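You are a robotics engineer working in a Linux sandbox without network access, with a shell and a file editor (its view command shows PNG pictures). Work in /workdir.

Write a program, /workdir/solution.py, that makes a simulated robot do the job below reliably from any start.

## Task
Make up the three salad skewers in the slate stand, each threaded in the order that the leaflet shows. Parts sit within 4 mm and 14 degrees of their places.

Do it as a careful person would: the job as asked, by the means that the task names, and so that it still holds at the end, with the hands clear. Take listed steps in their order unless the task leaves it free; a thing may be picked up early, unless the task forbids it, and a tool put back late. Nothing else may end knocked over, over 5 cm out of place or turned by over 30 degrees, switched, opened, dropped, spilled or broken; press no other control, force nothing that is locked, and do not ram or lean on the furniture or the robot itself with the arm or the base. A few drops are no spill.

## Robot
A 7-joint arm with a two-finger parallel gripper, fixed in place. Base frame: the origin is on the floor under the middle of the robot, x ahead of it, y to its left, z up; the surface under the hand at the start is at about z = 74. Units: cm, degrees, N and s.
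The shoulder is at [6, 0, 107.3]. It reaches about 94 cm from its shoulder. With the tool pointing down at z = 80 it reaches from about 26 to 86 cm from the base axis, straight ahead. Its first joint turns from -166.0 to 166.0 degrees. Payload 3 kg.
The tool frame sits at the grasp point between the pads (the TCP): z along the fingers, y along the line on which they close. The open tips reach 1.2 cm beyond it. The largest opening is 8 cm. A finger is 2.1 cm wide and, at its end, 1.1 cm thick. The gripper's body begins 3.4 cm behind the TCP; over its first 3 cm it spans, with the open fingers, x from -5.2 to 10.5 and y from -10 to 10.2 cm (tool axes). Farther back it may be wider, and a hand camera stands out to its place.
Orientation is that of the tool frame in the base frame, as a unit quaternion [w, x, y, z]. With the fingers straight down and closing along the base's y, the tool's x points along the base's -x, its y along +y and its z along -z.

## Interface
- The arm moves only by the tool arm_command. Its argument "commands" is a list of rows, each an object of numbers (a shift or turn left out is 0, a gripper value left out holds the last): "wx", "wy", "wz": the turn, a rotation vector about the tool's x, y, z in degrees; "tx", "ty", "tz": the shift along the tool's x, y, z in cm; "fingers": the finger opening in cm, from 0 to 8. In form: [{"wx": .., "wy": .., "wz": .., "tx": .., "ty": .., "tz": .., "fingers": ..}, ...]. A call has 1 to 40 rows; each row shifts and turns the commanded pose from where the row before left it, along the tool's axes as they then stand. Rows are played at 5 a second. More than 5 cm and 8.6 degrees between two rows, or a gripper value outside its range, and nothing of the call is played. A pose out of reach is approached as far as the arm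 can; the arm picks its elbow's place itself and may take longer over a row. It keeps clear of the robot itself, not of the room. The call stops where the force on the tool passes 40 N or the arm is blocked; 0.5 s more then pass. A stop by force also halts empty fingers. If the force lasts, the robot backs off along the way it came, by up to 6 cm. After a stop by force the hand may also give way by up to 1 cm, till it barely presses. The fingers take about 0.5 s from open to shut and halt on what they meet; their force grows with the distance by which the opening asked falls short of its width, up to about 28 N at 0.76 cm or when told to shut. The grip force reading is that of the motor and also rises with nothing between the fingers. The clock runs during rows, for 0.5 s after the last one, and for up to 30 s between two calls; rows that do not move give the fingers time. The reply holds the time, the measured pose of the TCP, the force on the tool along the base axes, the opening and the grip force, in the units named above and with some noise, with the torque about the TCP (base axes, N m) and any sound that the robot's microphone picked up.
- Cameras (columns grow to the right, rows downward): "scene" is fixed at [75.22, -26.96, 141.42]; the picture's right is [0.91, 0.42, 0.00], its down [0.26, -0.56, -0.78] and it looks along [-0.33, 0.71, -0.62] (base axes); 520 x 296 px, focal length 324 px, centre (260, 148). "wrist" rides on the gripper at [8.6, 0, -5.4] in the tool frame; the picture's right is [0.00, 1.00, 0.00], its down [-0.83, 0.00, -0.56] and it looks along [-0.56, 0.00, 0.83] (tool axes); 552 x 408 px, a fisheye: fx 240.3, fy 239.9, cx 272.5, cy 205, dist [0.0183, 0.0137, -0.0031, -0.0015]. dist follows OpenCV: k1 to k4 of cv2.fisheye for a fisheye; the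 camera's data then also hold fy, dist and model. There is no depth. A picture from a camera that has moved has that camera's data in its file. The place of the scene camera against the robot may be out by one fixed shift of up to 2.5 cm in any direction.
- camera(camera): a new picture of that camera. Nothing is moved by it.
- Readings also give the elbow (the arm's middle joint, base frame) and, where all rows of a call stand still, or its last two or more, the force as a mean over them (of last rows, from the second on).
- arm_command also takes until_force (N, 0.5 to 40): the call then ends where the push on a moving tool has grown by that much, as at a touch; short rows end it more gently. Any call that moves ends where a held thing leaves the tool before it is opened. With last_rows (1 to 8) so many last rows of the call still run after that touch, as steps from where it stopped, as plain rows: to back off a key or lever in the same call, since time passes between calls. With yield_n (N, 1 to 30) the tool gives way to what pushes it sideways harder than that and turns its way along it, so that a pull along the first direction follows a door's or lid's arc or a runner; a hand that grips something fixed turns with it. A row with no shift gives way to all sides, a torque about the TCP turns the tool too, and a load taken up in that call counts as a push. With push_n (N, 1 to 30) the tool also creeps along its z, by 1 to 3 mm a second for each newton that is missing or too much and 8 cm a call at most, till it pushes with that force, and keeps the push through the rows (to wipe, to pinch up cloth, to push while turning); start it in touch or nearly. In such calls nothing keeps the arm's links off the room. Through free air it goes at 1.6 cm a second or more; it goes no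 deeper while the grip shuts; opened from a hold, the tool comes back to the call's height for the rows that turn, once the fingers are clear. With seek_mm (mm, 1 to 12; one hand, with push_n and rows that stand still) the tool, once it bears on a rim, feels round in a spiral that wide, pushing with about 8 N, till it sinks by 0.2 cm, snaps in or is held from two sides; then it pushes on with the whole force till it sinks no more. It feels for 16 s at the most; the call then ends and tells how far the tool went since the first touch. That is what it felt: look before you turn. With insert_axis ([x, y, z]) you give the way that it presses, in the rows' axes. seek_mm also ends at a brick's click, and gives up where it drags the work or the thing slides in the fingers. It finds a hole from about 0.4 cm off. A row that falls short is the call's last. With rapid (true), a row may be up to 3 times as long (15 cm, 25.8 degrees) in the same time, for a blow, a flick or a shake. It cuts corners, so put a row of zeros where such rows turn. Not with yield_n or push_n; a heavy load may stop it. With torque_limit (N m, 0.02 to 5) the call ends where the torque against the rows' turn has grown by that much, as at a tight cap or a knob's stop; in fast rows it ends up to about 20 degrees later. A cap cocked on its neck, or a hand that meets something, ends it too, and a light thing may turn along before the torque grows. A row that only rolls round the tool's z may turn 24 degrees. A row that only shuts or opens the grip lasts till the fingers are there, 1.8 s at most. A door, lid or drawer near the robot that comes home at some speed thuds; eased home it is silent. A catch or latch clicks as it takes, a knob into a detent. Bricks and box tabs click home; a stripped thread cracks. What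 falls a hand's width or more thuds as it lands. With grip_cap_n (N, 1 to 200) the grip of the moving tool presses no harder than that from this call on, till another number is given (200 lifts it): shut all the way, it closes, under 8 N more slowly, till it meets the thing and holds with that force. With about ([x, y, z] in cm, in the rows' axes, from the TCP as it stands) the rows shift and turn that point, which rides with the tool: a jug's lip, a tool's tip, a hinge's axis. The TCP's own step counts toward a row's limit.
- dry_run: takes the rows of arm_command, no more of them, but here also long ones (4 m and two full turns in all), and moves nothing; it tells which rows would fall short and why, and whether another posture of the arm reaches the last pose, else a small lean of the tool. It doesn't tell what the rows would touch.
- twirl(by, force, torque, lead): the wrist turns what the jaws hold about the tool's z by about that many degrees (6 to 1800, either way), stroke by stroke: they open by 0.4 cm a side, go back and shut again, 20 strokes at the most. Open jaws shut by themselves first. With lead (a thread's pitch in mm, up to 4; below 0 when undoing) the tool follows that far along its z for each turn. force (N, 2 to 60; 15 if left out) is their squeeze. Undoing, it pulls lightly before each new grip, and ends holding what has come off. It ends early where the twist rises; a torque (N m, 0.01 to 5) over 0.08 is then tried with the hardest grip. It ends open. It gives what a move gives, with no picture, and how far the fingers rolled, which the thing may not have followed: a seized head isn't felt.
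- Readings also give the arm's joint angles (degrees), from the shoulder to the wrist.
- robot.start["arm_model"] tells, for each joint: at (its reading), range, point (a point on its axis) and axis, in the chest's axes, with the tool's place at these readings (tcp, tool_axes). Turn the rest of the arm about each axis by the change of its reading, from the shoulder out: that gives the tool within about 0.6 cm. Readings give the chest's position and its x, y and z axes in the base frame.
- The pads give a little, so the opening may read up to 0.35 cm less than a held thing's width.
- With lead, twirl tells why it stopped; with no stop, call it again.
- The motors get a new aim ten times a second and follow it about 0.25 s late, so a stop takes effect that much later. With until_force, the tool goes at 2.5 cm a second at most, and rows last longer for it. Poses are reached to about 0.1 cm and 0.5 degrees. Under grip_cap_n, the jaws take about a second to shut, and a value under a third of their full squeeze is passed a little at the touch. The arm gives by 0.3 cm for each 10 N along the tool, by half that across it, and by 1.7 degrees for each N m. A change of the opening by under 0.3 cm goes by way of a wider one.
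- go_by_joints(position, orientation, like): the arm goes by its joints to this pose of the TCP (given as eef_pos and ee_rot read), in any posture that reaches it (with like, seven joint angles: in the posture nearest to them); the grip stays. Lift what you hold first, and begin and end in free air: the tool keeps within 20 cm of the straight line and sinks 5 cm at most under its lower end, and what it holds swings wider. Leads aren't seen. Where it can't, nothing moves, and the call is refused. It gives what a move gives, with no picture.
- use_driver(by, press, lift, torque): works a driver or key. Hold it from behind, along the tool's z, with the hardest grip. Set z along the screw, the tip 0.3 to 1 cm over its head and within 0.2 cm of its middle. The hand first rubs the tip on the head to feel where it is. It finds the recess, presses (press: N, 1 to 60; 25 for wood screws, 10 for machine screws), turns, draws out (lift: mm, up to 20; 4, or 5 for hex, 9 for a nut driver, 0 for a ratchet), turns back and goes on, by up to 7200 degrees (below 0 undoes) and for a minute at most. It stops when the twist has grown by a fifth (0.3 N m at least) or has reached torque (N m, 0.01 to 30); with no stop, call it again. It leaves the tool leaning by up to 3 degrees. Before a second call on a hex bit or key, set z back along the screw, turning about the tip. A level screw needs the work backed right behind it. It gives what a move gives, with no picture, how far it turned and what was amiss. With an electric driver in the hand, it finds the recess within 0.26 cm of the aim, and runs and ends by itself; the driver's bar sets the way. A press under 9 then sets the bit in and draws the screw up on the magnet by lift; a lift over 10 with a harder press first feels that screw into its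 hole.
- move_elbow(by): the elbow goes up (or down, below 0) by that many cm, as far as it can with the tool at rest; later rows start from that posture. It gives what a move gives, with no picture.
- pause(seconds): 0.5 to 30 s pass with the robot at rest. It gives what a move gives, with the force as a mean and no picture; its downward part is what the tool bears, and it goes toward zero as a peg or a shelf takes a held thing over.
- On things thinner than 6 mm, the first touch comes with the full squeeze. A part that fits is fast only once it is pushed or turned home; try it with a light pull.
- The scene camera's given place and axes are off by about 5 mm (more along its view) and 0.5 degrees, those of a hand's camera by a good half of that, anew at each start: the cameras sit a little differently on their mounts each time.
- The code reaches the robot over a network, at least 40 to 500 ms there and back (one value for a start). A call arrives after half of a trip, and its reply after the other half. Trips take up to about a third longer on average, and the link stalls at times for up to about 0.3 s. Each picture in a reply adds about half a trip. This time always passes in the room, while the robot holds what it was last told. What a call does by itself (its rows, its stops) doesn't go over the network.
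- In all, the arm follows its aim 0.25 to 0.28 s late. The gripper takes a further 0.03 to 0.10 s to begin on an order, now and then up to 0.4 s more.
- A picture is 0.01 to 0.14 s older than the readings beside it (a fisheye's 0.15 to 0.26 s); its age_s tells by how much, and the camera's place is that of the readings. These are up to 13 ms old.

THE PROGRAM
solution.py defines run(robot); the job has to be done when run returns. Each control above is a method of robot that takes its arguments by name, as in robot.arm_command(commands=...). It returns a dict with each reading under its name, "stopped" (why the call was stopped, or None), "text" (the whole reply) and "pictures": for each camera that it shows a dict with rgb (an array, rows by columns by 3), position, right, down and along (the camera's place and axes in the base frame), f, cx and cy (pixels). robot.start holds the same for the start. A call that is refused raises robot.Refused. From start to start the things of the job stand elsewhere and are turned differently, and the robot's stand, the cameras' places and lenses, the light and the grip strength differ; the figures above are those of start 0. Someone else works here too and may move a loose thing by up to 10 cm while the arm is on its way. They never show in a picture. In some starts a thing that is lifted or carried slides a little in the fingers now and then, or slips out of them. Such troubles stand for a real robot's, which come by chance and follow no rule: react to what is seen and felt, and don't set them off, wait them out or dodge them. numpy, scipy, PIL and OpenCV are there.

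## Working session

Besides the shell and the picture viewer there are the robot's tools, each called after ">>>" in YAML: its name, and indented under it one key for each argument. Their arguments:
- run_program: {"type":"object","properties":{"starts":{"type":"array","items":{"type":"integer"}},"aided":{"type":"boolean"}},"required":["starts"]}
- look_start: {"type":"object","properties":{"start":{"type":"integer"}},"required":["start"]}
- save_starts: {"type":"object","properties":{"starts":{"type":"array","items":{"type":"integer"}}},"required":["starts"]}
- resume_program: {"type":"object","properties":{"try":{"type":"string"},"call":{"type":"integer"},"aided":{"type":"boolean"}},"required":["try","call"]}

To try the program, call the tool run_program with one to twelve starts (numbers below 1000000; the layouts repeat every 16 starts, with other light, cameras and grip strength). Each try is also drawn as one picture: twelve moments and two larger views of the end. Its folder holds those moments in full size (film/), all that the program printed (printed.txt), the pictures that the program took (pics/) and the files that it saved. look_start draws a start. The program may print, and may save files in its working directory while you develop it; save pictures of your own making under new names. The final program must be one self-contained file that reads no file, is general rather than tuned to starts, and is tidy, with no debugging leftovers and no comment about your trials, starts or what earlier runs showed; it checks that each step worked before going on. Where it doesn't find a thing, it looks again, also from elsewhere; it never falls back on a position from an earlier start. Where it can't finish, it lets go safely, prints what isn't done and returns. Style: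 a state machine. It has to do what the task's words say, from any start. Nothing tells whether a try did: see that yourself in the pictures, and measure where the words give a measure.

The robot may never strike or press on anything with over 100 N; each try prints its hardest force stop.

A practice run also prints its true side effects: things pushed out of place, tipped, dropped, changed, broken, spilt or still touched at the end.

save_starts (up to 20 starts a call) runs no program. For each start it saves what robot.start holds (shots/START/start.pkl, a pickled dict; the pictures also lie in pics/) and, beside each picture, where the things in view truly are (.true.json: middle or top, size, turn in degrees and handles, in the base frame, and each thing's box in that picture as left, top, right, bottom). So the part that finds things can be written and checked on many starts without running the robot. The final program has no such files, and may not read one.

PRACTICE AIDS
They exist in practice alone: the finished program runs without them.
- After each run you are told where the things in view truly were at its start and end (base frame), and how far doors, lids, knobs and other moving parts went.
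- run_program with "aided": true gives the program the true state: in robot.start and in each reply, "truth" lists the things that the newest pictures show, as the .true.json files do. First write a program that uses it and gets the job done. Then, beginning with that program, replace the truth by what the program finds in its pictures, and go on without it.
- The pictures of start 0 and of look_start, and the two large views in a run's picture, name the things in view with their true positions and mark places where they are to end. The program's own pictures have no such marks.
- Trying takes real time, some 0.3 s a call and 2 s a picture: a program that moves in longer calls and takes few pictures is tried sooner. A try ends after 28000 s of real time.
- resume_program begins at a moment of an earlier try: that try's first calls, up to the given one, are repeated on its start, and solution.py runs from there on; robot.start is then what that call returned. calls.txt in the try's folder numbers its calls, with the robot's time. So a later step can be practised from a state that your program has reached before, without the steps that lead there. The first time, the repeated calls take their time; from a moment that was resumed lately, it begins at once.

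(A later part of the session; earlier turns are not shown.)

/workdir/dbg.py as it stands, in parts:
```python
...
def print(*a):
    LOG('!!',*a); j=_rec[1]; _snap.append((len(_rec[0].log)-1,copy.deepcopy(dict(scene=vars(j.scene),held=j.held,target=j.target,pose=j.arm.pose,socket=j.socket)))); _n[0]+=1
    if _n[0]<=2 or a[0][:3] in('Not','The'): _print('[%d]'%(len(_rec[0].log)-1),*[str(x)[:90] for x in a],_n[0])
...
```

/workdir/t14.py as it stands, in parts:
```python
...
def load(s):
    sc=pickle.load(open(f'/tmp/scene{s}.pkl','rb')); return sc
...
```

>>> run_program:
  starts: [108,104,106,112,113,115,100,101,102,105,107,111]
  aided: false

```text
start 108: the program ran to its end; ended at 929 s after 606 calls; force stops 0; side effects: none; picture: runs/025_start108/film.png
truly, at the start (base frame, cm): steel skewer middle [18.6, 69.8, 82.5], turned 53.0 degrees; steel skewer middle [21.3, 73.4, 82.5], turned 53.0 degrees; steel skewer middle [24.0, 77.0, 82.5], turned 53.0 degrees; cucumber chunk middle [50.2, 44.1, 75.9], turned 37.0 degrees; cheese cube middle [68.1, 40.7, 75.0], turned 72.0 degrees; cherry tomato middle [32.0, 27.2, 75.1], turned 124.0 degrees; carrot chunk middle [43.8, 60.0, 74.6], turned -34.0 degrees; black olive middle [45.2, 15.5, 75.0], turned -67.0 degrees; carrot chunk middle [63.9, 19.4, 75.8], turned 151.0 degrees; cherry tomato middle [56.4, 19.9, 76.3], turned 9.0 degrees; cucumber chunk middle [72.8, 26.6, 75.9], turned -75.0 degrees; black olive middle [45.6, 53.4, 75.0], turned 75.0 degrees; cheese cube middle [27.3, 41.2, 75.0], turned -105.0 degrees; cheese cube middle [64.7, 38.4, 76.2], turned 150.0 degrees; black olive middle [73.0, 34.6, 75.0], turned 158.0 degrees; carrot chunk middle [44.9, 38.7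, 75.8], turned 51.0 degrees
truly, at the end (base frame, cm): steel skewer middle [22.6, 55.1, 82.5], turned -45.0 degrees; cucumber chunk middle [34.0, 43.9, 85.1], turned 126.0 degrees; cheese cube middle [22.7, 55.1, 81.4], turned 45.0 degrees; cherry tomato middle [33.9, 43.9, 86.9], turned -57.0 degrees; carrot chunk middle [28.2, 49.5, 79.6], turned -65.0 degrees; black olive middle [22.7, 55.2, 87.0], turned -68.0 degrees; carrot chunk middle [34.0, 43.9, 83.7], turned -118.0 degrees; cherry tomato middle [22.7, 55.2, 83.5], turned 99.0 degrees; cucumber chunk middle [22.6, 55.2, 79.7], turned 15.0 degrees; cheese cube middle [28.2, 49.5, 87.1], turned -45.0 degrees; cheese cube middle [33.9, 43.9, 80.0], turned 135.0 degrees; black olive middle [28.2, 49.5, 85.0], turned 158.0 degrees; carrot chunk middle [22.6, 55.2, 85.3], turned -11.0 degrees; cucumber chunk middle [28.3, 49.6, 83.3], turned -64.0 degrees; cherry tomato middle [28.2, 49.5, 81.4], turned -52.0 degrees; slate stand middle [28.3, 49.5, 75.7], turned -45.0 degrees
[606] The three skewers are made up. 1

start 104: the program ran to its end; ended at 1286 s after 897 calls; force stops 0; side effects: none; picture: runs/025_start104/film.png
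truly, at the start (base frame, cm): steel skewer middle [10.2, 59.0, 82.5], turned 38.0 degrees; steel skewer middle [13.7, 61.8, 82.5], turned 38.0 degrees; steel skewer middle [17.2, 64.5, 82.5], turned 38.0 degrees; cucumber chunk middle [44.2, 53.0, 74.7], turned 99.0 degrees; cheese cube middle [53.2, 11.6, 76.2], turned 128.0 degrees; cherry tomato middle [38.0, 38.7, 75.3], turned -18.0 degrees; carrot chunk middle [52.4, 31.7, 75.8], turned 149.0 degrees; black olive middle [36.8, 50.6, 75.0], turned 107.0 degrees; carrot chunk middle [57.0, 20.1, 75.8], turned 154.0 degrees; cherry tomato middle [54.7, 47.2, 76.3], turned -40.0 degrees; cucumber chunk middle [78.6, 33.8, 74.7], turned -67.0 degrees; black olive middle [65.4, 12.2, 74.9], turned 43.0 degrees; cheese cube middle [35.2, 25.0, 75.0], turned 140.0 degrees; cheese cube middle [46.1, 14.3, 75.0], turned 99.0 degrees; black olive middle [67.1, 27.6, 76.2], turned 93.0 degrees; carrot chunk middle [55.4, 39.4, 75.8], turned 128.0 degrees
truly, at the end (base frame, cm): steel skewer middle [22.6, 55.2, 82.5], turned 135.0 degrees; cucumber chunk middle [22.6, 55.2, 79.7], turned 55.0 degrees; cheese cube middle [28.2, 49.5, 87.1], turned -135.0 degrees; cherry tomato middle [33.9, 43.7, 86.9], turned 68.0 degrees; carrot chunk middle [22.6, 55.2, 85.3], turned -119.0 degrees; black olive middle [22.6, 55.2, 87.0], turned -157.0 degrees; cucumber chunk middle [33.9, 43.9, 85.1], turned -37.0 degrees; black olive middle [28.3, 49.5, 85.0], turned 68.0 degrees; cheese cube middle [33.8, 43.8, 80.0], turned 135.0 degrees; cheese cube middle [22.6, 55.2, 81.4], turned -45.0 degrees; carrot chunk middle [28.3, 49.5, 79.6], turned -143.0 degrees; cucumber chunk middle [28.3, 49.5, 83.3], turned -144.0 degrees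; cherry tomato middle [22.6, 55.2, 83.5], turned 82.0 degrees; slate stand middle [28.3, 49.5, 75.7], turned -45.0 degrees; white garnish board middle [54.4, 30.1, 74.6], turned -44.0 degrees; white skewer holder middle [13.7, 61.8, 75.7], turned 38.0 degrees
[303] choose: no cheese is in sight 1
[304] choose: no cheese is in sight 2
[897] The three skewers are made up. 9

start 106: the program ran to its end; ended at 1299 s after 740 calls; force stops 0; side effects: none; picture: runs/025_start106/film.png
truly, at the start (base frame, cm): steel skewer middle [12.6, 69.0, 82.5], turned 73.0 degrees; steel skewer middle [14.0, 73.3, 82.5], turned 73.0 degrees; steel skewer middle [15.3, 77.6, 82.5], turned 73.0 degrees; cucumber chunk middle [31.6, 65.4, 74.7], turned -131.0 degrees; cheese cube middle [33.9, 39.5, 75.0], turned -29.0 degrees; cherry tomato middle [44.9, 54.8, 75.1], turned 118.0 degrees; carrot chunk middle [54.9, 25.3, 75.8], turned -112.0 degrees; black olive middle [52.3, 54.2, 74.9], turned 33.0 degrees; carrot chunk middle [22.2, 51.1, 74.6], turned 101.0 degrees; cherry tomato middle [55.9, 48.9, 76.3], turned 121.0 degrees; cucumber chunk middle [36.3, 60.8, 74.7], turned 116.0 degrees; black olive middle [60.1, 19.3, 76.2], turned 37.0 degrees; cheese cube middle [71.4, 38.0, 76.2], turned 119.0 degrees; cheese cube middle [72.9, 33.6, 76.2], turned 162.0 degrees; black olive middle [50.4, 23.0, 76.2], turned -60.0 degrees; carrot chunk middle [38.0, 35.6, 75.8], turned -111.0 degrees
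truly, at the end (base frame, cm): steel skewer middle [22.6, 62.2, 82.5], turned 135.0 degrees; cucumber chunk middle [28.3, 56.5, 83.3], turned -41.0 degrees; cheese cube middle [22.6, 62.3, 81.4], turned -45.0 degrees; black olive middle [22.6, 62.3, 87.0], turned 22.0 degrees; carrot chunk middle [22.6, 62.2, 85.3], turned -167.0 degrees; cherry tomato middle [22.6, 62.2, 83.5], turned -149.0 degrees; cucumber chunk middle [33.9, 50.9, 85.1], turned -158.0 degrees; black olive middle [28.2, 56.6, 85.0], turned 126.0 degrees; cheese cube middle [34.0, 50.9, 80.0], turned 45.0 degrees; cheese cube middle [28.3, 56.5, 87.1], turned -135.0 degrees; carrot chunk middle [28.2, 56.6, 79.6], turned 159.0 degrees; cucumber chunk middle [22.5, 62.2, 79.7], turned -154.0 degrees; cherry tomato middle [33.9, 51.0, 86.9], turned -159.0 degrees; slate stand middle [28.3, 56.6, 75.7], turned -45.0 degrees; skewer leaflet middle [54.3, 79.6, 87.3], turned -54.0 degrees; white garnish board middle [55.1, 34.3, 74.6], turned -47.0 degrees
[740] The three skewers are made up. 1

start 112: the program ran to its end; ended at 1314 s after 766 calls; force stops 0; side effects: none; picture: runs/025_start112/film.png
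truly, at the start (base frame, cm): steel skewer middle [12.4, 61.1, 82.5], turned 69.0 degrees; steel skewer middle [14.0, 65.3, 82.5], turned 69.0 degrees; steel skewer middle [15.6, 69.5, 82.5], turned 69.0 degrees; cucumber chunk middle [55.6, 50.1, 75.9], turned -80.0 degrees; cheese cube middle [79.0, 36.8, 75.0], turned 164.0 degrees; cherry tomato middle [54.7, 39.3, 76.3], turned -171.0 degrees; carrot chunk middle [50.8, 14.7, 74.6], turned -68.0 degrees; black olive middle [49.4, 41.1, 76.2], turned -125.0 degrees; carrot chunk middle [63.3, 12.8, 74.6], turned -3.0 degrees; cherry tomato middle [45.6, 34.4, 76.3], turned -79.0 degrees; cucumber chunk middle [72.0, 48.1, 74.7], turned 110.0 degrees; black olive middle [42.9, 24.3, 75.0], turned 155.0 degrees; cheese cube middle [41.9, 54.2, 75.0], turned 12.0 degrees; cheese cube middle [55.9, 18.4, 76.2], turned -35.0 degrees; black olive middle [55.9, 27.8, 76.2], turned 175.0 degrees; carrot chunk middle [39.3, 28.4, 75.2], turned -42.0 degrees
truly, at the end (base frame, cm): steel skewer middle [26.2, 58.7, 82.5], turned 135.0 degrees; cucumber chunk middle [37.5, 47.3, 85.1], turned -169.0 degrees; cheese cube middle [26.2, 58.8, 81.4], turned 45.0 degrees; cherry tomato middle [26.1, 58.7, 83.5], turned 99.0 degrees; carrot chunk middle [31.8, 53.1, 79.6], turned -18.0 degrees; black olive middle [31.8, 53.0, 85.0], turned 156.0 degrees; cherry tomato middle [37.4, 47.3, 86.9], turned -168.0 degrees; cucumber chunk middle [26.2, 58.7, 79.7], turned -55.0 degrees; black olive middle [26.2, 58.6, 87.0], turned 169.0 degrees; cheese cube middle [31.8, 53.1, 87.1], turned 45.0 degrees; cheese cube middle [37.5, 47.4, 80.0], turned 45.0 degrees; carrot chunk middle [26.3, 58.7, 85.3], turned -68.0 degrees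; cucumber chunk middle [31.8, 53.0, 83.3], turned 169.0 degrees; cherry tomato middle [31.8, 53.0, 81.4], turned 27.0 degrees; slate stand middle [31.8, 53.0, 75.7], turned -45.0 degrees; white garnish board middle [58.3, 32.9, 74.6], turned -45.0 degrees
[766] The three skewers are made up. 1

start 113: the program ran to its end; ended at 1002 s after 605 calls; force stops 0; side effects: none; picture: runs/025_start113/film.png
truly, at the start (base frame, cm): steel skewer middle [1.0, 75.4, 82.5], turned 64.0 degrees; steel skewer middle [2.9, 79.5, 82.5], turned 64.0 degrees; steel skewer middle [4.9, 83.5, 82.5], turned 64.0 degrees; cucumber chunk middle [33.2, 63.7, 74.7], turned 146.0 degrees; cheese cube middle [28.7, 38.7, 75.0], turned 171.0 degrees; cherry tomato middle [50.3, 40.0, 76.3], turned 110.0 degrees; carrot chunk middle [33.5, 75.4, 74.6], turned -33.0 degrees; black olive middle [41.1, 27.6, 75.0], turned -70.0 degrees; carrot chunk middle [43.5, 40.9, 75.8], turned 8.0 degrees; cherry tomato middle [40.0, 56.3, 76.3], turned -42.0 degrees; cucumber chunk middle [35.6, 42.0, 75.9], turned 125.0 degrees; black olive middle [61.1, 38.6, 76.2], turned 155.0 degrees; cheese cube middle [64.0, 51.3, 75.0], turned 92.0 degrees; cheese cube middle [57.5, 48.7, 76.2], turned -30.0 degrees; black olive middle [49.0, 58.1, 76.2], turned 115.0 degrees; carrot chunk middle [61.9, 46.7, 75.8], turned 177.0 degrees
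truly, at the end (base frame, cm): steel skewer middle [15.6, 69.3, 82.5], turned -45.0 degrees; cucumber chunk middle [15.6, 69.3, 79.7], turned 70.0 degrees; cheese cube middle [21.3, 63.7, 87.1], turned 136.0 degrees; cherry tomato middle [15.5, 69.3, 83.5], turned -158.0 degrees; carrot chunk middle [21.2, 63.7, 79.6], turned 177.0 degrees; black olive middle [15.5, 69.3, 87.0], turned -68.0 degrees; cucumber chunk middle [21.3, 63.7, 83.3], turned 34.0 degrees; black olive middle [21.2, 63.7, 85.0], turned 66.0 degrees; cheese cube middle [15.6, 69.3, 81.4], turned 135.0 degrees; cheese cube middle [26.8, 57.9, 80.0], turned 46.0 degrees; carrot chunk middle [15.6, 69.2, 85.3], turned 86.0 degrees; cucumber chunk middle [26.9, 58.0, 85.1], turned 11.0 degrees; cherry tomato middle [26.8, 57.9, 86.9], turned 3.0 degrees; slate stand middle [21.2, 63.6, 75.7], turned -45.0 degrees; white garnish board middle [47.7, 43.5, 74.6], turned -45.0 degrees; skewer leaflet middle [48.2, 87.6, 87.3], turned -57.0 degrees
[605] The three skewers are made up. 1

start 115: the program ran to its end; ended at 1338 s after 666 calls; force stops 0; side effects: none; picture: runs/025_start115/film.png
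truly, at the start (base frame, cm): steel skewer middle [4.9, 76.8, 82.5], turned 42.0 degrees; steel skewer middle [8.3, 79.8, 82.5], turned 42.0 degrees; steel skewer middle [11.7, 82.8, 82.5], turned 42.0 degrees; cucumber chunk middle [65.1, 33.0, 75.9], turned 44.0 degrees; cheese cube middle [55.7, 48.9, 76.2], turned 134.0 degrees; cherry tomato middle [21.3, 53.0, 75.1], turned -166.0 degrees; carrot chunk middle [66.1, 62.4, 74.6], turned 115.0 degrees; black olive middle [41.4, 24.3, 75.0], turned 68.0 degrees; carrot chunk middle [53.4, 37.0, 75.8], turned 56.0 degrees; cherry tomato middle [40.7, 48.2, 76.3], turned -61.0 degrees; cucumber chunk middle [35.7, 42.8, 75.9], turned -146.0 degrees; black olive middle [37.1, 29.8, 75.0], turned -109.0 degrees; cheese cube middle [69.9, 34.3, 75.0], turned 98.0 degrees; cheese cube middle [49.2, 48.1, 76.2], turned -93.0 degrees; black olive middle [45.3, 32.2, 76.2], turned -177.0 degrees; carrot chunk middle [24.9, 46.4, 74.6], turned 104.0 degrees
truly, at the end (base frame, cm): steel skewer middle [24.8, 60.1, 82.5], turned 135.0 degrees; steel skewer middle [30.4, 54.5, 82.5], turned -45.0 degrees; cucumber chunk middle [24.7, 60.1, 83.3], turned 132.0 degrees; cheese cube middle [55.7, 48.9, 76.2], turned 134.0 degrees; cherry tomato middle [43.9, 40.3, 76.3], turned -166.0 degrees; carrot chunk middle [66.1, 62.4, 74.6], turned 115.0 degrees; black olive middle [41.4, 24.3, 75.0], turned 68.0 degrees; carrot chunk middle [30.4, 54.5, 83.7], turned 146.0 degrees; cherry tomato middle [19.1, 65.8, 83.5], turned -136.0 degrees; cucumber chunk middle [35.7, 42.8, 75.9], turned -146.0 degrees; black olive middle [37.1, 29.8, 75.0], turned -109.0 degrees; cheese cube middle [19.1, 65.8, 81.4], turned 135.0 degrees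; cheese cube middle [30.4, 54.5, 80.0], turned -46.0 degrees; black olive middle [30.4, 54.4, 82.0], turned -87.0 degrees; carrot chunk middle [24.7, 60.1, 79.6], turned 89.0 degrees; cucumber chunk middle [19.1, 65.7, 79.7], turned 57.0 degrees
[193] take_piece: no free way for the arm 1
[448] take_piece: no free way for the arm 2
[666] Not done: the left socket lacks carrot, olive. 13
[666] Not done: the middle socket lacks olive, cheese. 14
[666] Not done: the right socket lacks cucumber, tomato. 15

start 100: the program ran to its end; ended at 1222 s after 969 calls; force stops 0; side effects: none; picture: runs/025_start100/film.png
truly, at the start (base frame, cm): steel skewer middle [-2.0, 71.3, 82.5], turned 77.0 degrees; steel skewer middle [-1.0, 75.7, 82.5], turned 77.0 degrees; steel skewer middle [0.1, 80.1, 82.5], turned 77.0 degrees; cucumber chunk middle [26.5, 54.9, 74.7], turned 20.0 degrees; cheese cube middle [24.3, 61.2, 75.0], turned -30.0 degrees; cherry tomato middle [23.9, 28.4, 75.2], turned 140.0 degrees; carrot chunk middle [45.5, 20.9, 75.8], turned 37.0 degrees; black olive middle [28.7, 60.1, 75.0], turned -140.0 degrees; carrot chunk middle [67.8, 46.2, 74.6], turned -83.0 degrees; cherry tomato middle [65.5, 28.7, 75.1], turned -127.0 degrees; cucumber chunk middle [36.1, 61.4, 74.7], turned -57.0 degrees; black olive middle [34.2, 50.4, 76.2], turned 152.0 degrees; cheese cube middle [48.7, 52.5, 75.0], turned 86.0 degrees; cheese cube middle [32.5, 20.9, 75.0], turned 2.0 degrees; black olive middle [36.3, 30.8, 76.2], turned -105.0 degrees; carrot chunk middle [33.8, 34.1, 75.8], turned 144.0 degrees
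truly, at the end (base frame, cm): steel skewer middle [8.5, 62.2, 82.5], turned -45.0 degrees; steel skewer middle [-3.7, 66.2, 76.5], turned -17.0 degrees; steel skewer middle [0.1, 80.1, 82.5], turned 77.0 degrees; cucumber chunk middle [44.3, 39.9, 75.9], turned 19.0 degrees; cheese cube middle [24.3, 61.2, 75.0], turned -30.0 degrees; cherry tomato middle [23.9, 28.4, 75.2], turned 140.0 degrees; carrot chunk middle [45.5, 20.9, 75.8], turned 37.0 degrees; black olive middle [28.7, 60.1, 75.0], turned -140.0 degrees; carrot chunk middle [67.8, 46.2, 74.6], turned -83.0 degrees; cucumber chunk middle [36.1, 61.4, 74.7], turned -57.0 degrees; black olive middle [34.2, 50.4, 76.2], turned 152.0 degrees; cheese cube middle [48.7, 52.5, 75.0], turned 86.0 degrees; cheese cube middle [32.5, 20.9, 75.0], turned 2.0 degrees; black olive middle [36.3, 30.8, 76.2], turned -105.0 degrees; carrot chunk middle [33.8, 34.1, 75.8], turned 144.0 degrees; cherry tomato middle [55.5, 46.9, 75.1], turned -50.0 degrees
[241] plant_skewer: the handle doesn't find its slot 1
[246] plant_skewer: the socket isn't where it was 2
[969] Not done: the left socket lacks cucumber, cheese, tomato, carrot, olive. 13
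[969] Not done: the middle socket lacks the skewer, carrot, tomato, cucumber, olive, cheese. 14
[969] Not done: the right socket lacks the skewer, cheese, olive, carrot, cucumber, tomato. 15

start 101: the program ran to its end; ended at 587 s after 344 calls; force stops 0; side effects: none; picture: runs/025_start101/film.png
truly, at the start (base frame, cm): steel skewer middle [1.5, 71.5, 82.5], turned 31.0 degrees; steel skewer middle [5.3, 73.8, 82.5], turned 31.0 degrees; steel skewer middle [9.2, 76.0, 82.5], turned 31.0 degrees; cucumber chunk middle [70.6, 34.5, 74.7], turned 124.0 degrees; cheese cube middle [52.2, 20.2, 76.2], turned 103.0 degrees; cherry tomato middle [68.1, 40.4, 75.1], turned -107.0 degrees; carrot chunk middle [57.3, 27.7, 75.8], turned -88.0 degrees; black olive middle [35.5, 37.9, 76.2], turned -29.0 degrees; carrot chunk middle [45.1, 30.3, 75.8], turned 141.0 degrees; cherry tomato middle [46.1, 54.9, 76.3], turned 13.0 degrees; cucumber chunk middle [64.6, 49.5, 74.7], turned 40.0 degrees; black olive middle [42.8, 16.8, 74.9], turned 132.0 degrees; cheese cube middle [39.0, 20.6, 75.0], turned 53.0 degrees; cheese cube middle [54.4, 47.3, 76.2], turned -129.0 degrees; black olive middle [34.2, 48.1, 75.0], turned 179.0 degrees; carrot chunk middle [63.1, 57.0, 74.6], turned 165.0 degrees
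truly, at the end (base frame, cm): steel skewer middle [1.5, 71.5, 82.5], turned 31.0 degrees; steel skewer middle [5.3, 73.8, 82.5], turned 31.0 degrees; steel skewer middle [9.2, 76.0, 82.5], turned 31.0 degrees; cucumber chunk middle [70.6, 34.5, 74.7], turned 124.0 degrees; cheese cube middle [52.2, 20.2, 76.2], turned 103.0 degrees; cherry tomato middle [68.1, 40.4, 75.1], turned -107.0 degrees; carrot chunk middle [57.3, 27.7, 75.8], turned -88.0 degrees; black olive middle [35.5, 37.9, 76.2], turned -29.0 degrees; carrot chunk middle [45.1, 30.3, 75.8], turned 141.0 degrees; cherry tomato middle [46.1, 54.9, 76.3], turned 13.0 degrees; cucumber chunk middle [64.6, 49.5, 74.7], turned 40.0 degrees; black olive middle [42.8, 16.8, 74.9], turned 132.0 degrees; cheese cube middle [39.0, 20.6, 75.0], turned 53.0 degrees; cheese cube middle [54.4, 47.3, 76.2], turned -129.0 degrees; black olive middle [34.2, 48.1, 75.0], turned 179.0 degrees; carrot chunk middle [63.1, 57.0, 74.6], turned 165.0 degrees
[49] survey: the holder, the leaflet or the board doesn't show 1
[77] survey: the holder, the leaflet or the board doesn't show 2
[344] Not done: the left socket lacks the skewer, cucumber, cheese, tomato, carrot, olive. 12
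[344] Not done: the middle socket lacks the skewer, carrot, tomato, cucumber, olive, cheese. 13
[344] Not done: the right socket lacks the skewer, cheese, olive, carrot, cucumber, tomato. 14

start 102: the program ran to its end; ended at 914 s after 614 calls; force stops 0; side effects: none; picture: runs/025_start102/film.png
truly, at the start (base frame, cm): steel skewer middle [2.8, 71.7, 82.5], turned 73.0 degrees; steel skewer middle [4.2, 76.0, 82.5], turned 73.0 degrees; steel skewer middle [5.5, 80.2, 82.5], turned 73.0 degrees; cucumber chunk middle [39.1, 46.1, 75.9], turned 20.0 degrees; cheese cube middle [11.1, 41.1, 75.0], turned -65.0 degrees; cherry tomato middle [28.2, 24.3, 75.1], turned 116.0 degrees; carrot chunk middle [37.7, 30.3, 75.8], turned 167.0 degrees; black olive middle [40.7, 25.1, 76.2], turned 70.0 degrees; carrot chunk middle [16.2, 44.2, 74.6], turned -158.0 degrees; cherry tomato middle [27.9, 68.9, 75.1], turned 25.0 degrees; cucumber chunk middle [57.9, 41.9, 74.7], turned 135.0 degrees; black olive middle [34.6, 57.8, 75.0], turned 109.0 degrees; cheese cube middle [34.7, 36.7, 76.2], turned 116.0 degrees; cheese cube middle [36.7, 53.0, 76.2], turned -67.0 degrees; black olive middle [39.9, 35.5, 76.2], turned -26.0 degrees; carrot chunk middle [28.0, 41.6, 75.8], turned -52.0 degrees
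truly, at the end (base frame, cm): steel skewer middle [8.5, 62.2, 82.5], turned 135.0 degrees; cucumber chunk middle [19.9, 51.0, 85.1], turned -69.0 degrees; cheese cube middle [14.1, 56.4, 87.1], turned -44.0 degrees; cherry tomato middle [19.9, 51.0, 86.9], turned 115.0 degrees; carrot chunk middle [14.1, 56.5, 79.6], turned 108.0 degrees; carrot chunk middle [8.5, 62.2, 85.3], turned 113.0 degrees; cucumber chunk middle [14.1, 56.5, 83.3], turned 136.0 degrees; black olive middle [8.6, 62.2, 87.0], turned 66.0 degrees; cheese cube middle [8.5, 62.2, 81.4], turned 45.0 degrees; cheese cube middle [19.8, 51.0, 80.0], turned -135.0 degrees; black olive middle [14.1, 56.4, 85.0], turned -113.0 degrees; cucumber chunk middle [8.5, 62.1, 79.7], turned 166.0 degrees; cherry tomato middle [8.5, 62.3, 83.5], turned 175.0 degrees; slate stand middle [14.1, 56.6, 75.7], turned -45.0 degrees; skewer leaflet middle [41.9, 75.1, 87.3], turned -42.0 degrees; white garnish board middle [39.3, 36.8, 74.6], turned -45.0 degrees
[614] The three skewers are made up. 1

start 105: the program ran to its end; ended at 1247 s after 788 calls; force stops 0; side effects: none; picture: runs/025_start105/film.png
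truly, at the start (base frame, cm): steel skewer middle [20.1, 72.0, 82.5], turned 40.0 degrees; steel skewer middle [23.5, 74.9, 82.5], turned 40.0 degrees; steel skewer middle [26.9, 77.8, 82.5], turned 40.0 degrees; cucumber chunk middle [51.0, 20.2, 75.9], turned 33.0 degrees; cheese cube middle [45.2, 50.8, 75.0], turned -145.0 degrees; cherry tomato middle [42.3, 60.1, 75.1], turned -59.0 degrees; carrot chunk middle [63.4, 27.9, 75.8], turned 105.0 degrees; black olive middle [54.9, 15.8, 76.2], turned 127.0 degrees; carrot chunk middle [69.8, 51.0, 74.6], turned 118.0 degrees; cherry tomato middle [57.8, 32.2, 76.3], turned 54.0 degrees; cucumber chunk middle [61.2, 17.7, 75.9], turned 87.0 degrees; black olive middle [54.9, 48.9, 76.2], turned 6.0 degrees; cheese cube middle [44.8, 22.3, 75.0], turned -112.0 degrees; cheese cube middle [80.7, 30.2, 75.0], turned 112.0 degrees; black olive middle [60.7, 46.0, 76.2], turned 171.0 degrees; carrot chunk middle [30.4, 42.1, 74.6], turned -9.0 degrees
truly, at the end (base frame, cm): steel skewer middle [26.2, 58.7, 82.5], turned 135.0 degrees; cucumber chunk middle [31.8, 52.9, 83.3], turned 122.0 degrees; cheese cube middle [31.7, 53.0, 87.1], turned 136.0 degrees; cherry tomato middle [26.2, 58.8, 83.5], turned -27.0 degrees; black olive middle [26.2, 58.8, 87.0], turned 37.0 degrees; carrot chunk middle [31.8, 53.1, 79.6], turned -47.0 degrees; cherry tomato middle [37.5, 47.3, 86.9], turned -33.0 degrees; cucumber chunk middle [26.2, 58.8, 79.7], turned -20.0 degrees; black olive middle [31.8, 52.9, 85.0], turned 96.0 degrees; cheese cube middle [37.4, 47.4, 80.0], turned -135.0 degrees; cheese cube middle [26.3, 58.7, 81.4], turned 136.0 degrees; carrot chunk middle [26.3, 58.7, 85.3], turned -69.0 degrees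; cucumber chunk middle [37.4, 47.4, 85.1], turned -54.0 degrees; cherry tomato middle [31.7, 53.0, 81.4], turned 23.0 degrees; slate stand middle [31.8, 53.0, 75.7], turned -45.0 degrees; white garnish board middle [58.3, 32.9, 74.6], turned -45.0 degrees
[788] The three skewers are made up. 1

start 107: the program ran to its end; ended at 941 s after 635 calls; force stops 0; side effects: none; picture: runs/025_start107/film.png
truly, at the start (base frame, cm): steel skewer middle [11.9, 69.3, 82.5], turned 79.0 degrees; steel skewer middle [12.7, 73.7, 82.5], turned 79.0 degrees; steel skewer middle [13.6, 78.1, 82.5], turned 79.0 degrees; cucumber chunk middle [43.9, 58.3, 74.7], turned -47.0 degrees; cheese cube middle [53.7, 52.3, 76.2], turned -137.0 degrees; cherry tomato middle [68.2, 20.3, 75.2], turned -85.0 degrees; carrot chunk middle [67.7, 30.1, 75.8], turned 178.0 degrees; black olive middle [55.0, 32.1, 76.2], turned 140.0 degrees; carrot chunk middle [59.5, 16.0, 74.6], turned 33.0 degrees; cherry tomato middle [50.4, 59.6, 75.1], turned 156.0 degrees; cucumber chunk middle [62.8, 43.0, 75.9], turned -136.0 degrees; black olive middle [78.3, 44.0, 75.0], turned -132.0 degrees; cheese cube middle [51.1, 48.4, 76.2], turned 50.0 degrees; cheese cube middle [60.3, 27.1, 76.2], turned -2.0 degrees; black olive middle [75.0, 33.7, 75.0], turned -115.0 degrees; carrot chunk middle [60.2, 54.4, 75.8], turned -40.0 degrees
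truly, at the end (base frame, cm): steel skewer middle [26.2, 65.7, 82.5], turned 135.0 degrees; cucumber chunk middle [37.5, 54.4, 85.1], turned -153.0 degrees; cheese cube middle [26.1, 65.7, 81.4], turned 45.0 degrees; cherry tomato middle [37.5, 54.3, 86.9], turned -68.0 degrees; carrot chunk middle [31.8, 60.0, 79.6], turned -92.0 degrees; black olive middle [26.1, 65.7, 87.0], turned -130.0 degrees; carrot chunk middle [26.2, 65.8, 85.3], turned 122.0 degrees; cucumber chunk middle [26.1, 65.7, 79.7], turned 134.0 degrees; cheese cube middle [31.8, 60.0, 87.1], turned 135.0 degrees; cheese cube middle [37.5, 54.5, 80.0], turned -135.0 degrees; black olive middle [31.8, 60.1, 85.0], turned -23.0 degrees; cucumber chunk middle [31.9, 60.1, 83.3], turned -131.0 degrees; cherry tomato middle [26.1, 65.7, 83.5], turned -45.0 degrees; slate stand middle [31.8, 60.1, 75.7], turned -45.0 degrees; skewer leaflet middle [47.2, 86.7, 87.3], turned -55.0 degrees; white garnish board middle [58.3, 40.0, 74.6], turned -45.0 degrees
[635] The three skewers are made up. 1

start 111: the program ran to its end; ended at 1415 s after 821 calls; force stops 0; side effects: none; picture: runs/025_start111/film.png
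truly, at the start (base frame, cm): steel skewer middle [0.0, 69.8, 82.5], turned 15.0 degrees; steel skewer middle [4.3, 71.0, 82.5], turned 15.0 degrees; steel skewer middle [8.7, 72.1, 82.5], turned 15.0 degrees; cucumber chunk middle [32.0, 44.6, 74.7], turned -169.0 degrees; cheese cube middle [44.1, 31.7, 76.2], turned 157.0 degrees; cherry tomato middle [58.8, 40.9, 75.1], turned 44.0 degrees; carrot chunk middle [20.6, 71.0, 74.6], turned 7.0 degrees; black olive middle [4.0, 42.9, 75.0], turned 99.0 degrees; carrot chunk middle [18.1, 35.1, 74.6], turned -76.0 degrees; cherry tomato middle [55.2, 13.5, 75.2], turned -148.0 degrees; cucumber chunk middle [51.3, 27.3, 75.9], turned -137.0 degrees; black olive middle [10.0, 40.7, 75.0], turned 2.0 degrees; cheese cube middle [62.6, 32.0, 75.0], turned 23.0 degrees; cheese cube middle [19.7, 25.7, 75.0], turned 36.0 degrees; black olive middle [33.9, 34.5, 76.2], turned -39.0 degrees; carrot chunk middle [34.8, 9.5, 74.6], turned -139.0 degrees
truly, at the end (base frame, cm): steel skewer middle [8.5, 55.1, 82.5], turned -45.0 degrees; cucumber chunk middle [8.4, 55.1, 79.7], turned 101.0 degrees; cheese cube middle [8.4, 55.1, 81.4], turned -135.0 degrees; cherry tomato middle [19.7, 43.8, 86.9], turned 133.0 degrees; carrot chunk middle [8.5, 55.2, 85.3], turned -19.0 degrees; cherry tomato middle [14.1, 49.5, 81.4], turned -157.0 degrees; cucumber chunk middle [14.2, 49.5, 83.3], turned -48.0 degrees; black olive middle [8.5, 55.1, 87.0], turned -118.0 degrees; cheese cube middle [14.1, 49.5, 87.1], turned 45.0 degrees; cheese cube middle [19.8, 43.8, 80.0], turned -45.0 degrees; black olive middle [14.1, 49.5, 85.0], turned -113.0 degrees; carrot chunk middle [14.1, 49.5, 79.6], turned -156.0 degrees; cucumber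 chunk middle [19.7, 43.8, 85.1], turned 145.0 degrees; cherry tomato middle [8.4, 55.1, 83.5], turned -12.0 degrees; slate stand middle [14.1, 49.5, 75.7], turned -45.0 degrees; white garnish board middle [40.7, 29.3, 74.6], turned -45.0 degrees
[500] take_piece: the fingers met something beside the tomato 1
[513] take_piece: the fingers met something beside the tomato 2
[821] The three skewers are made up. 3
```

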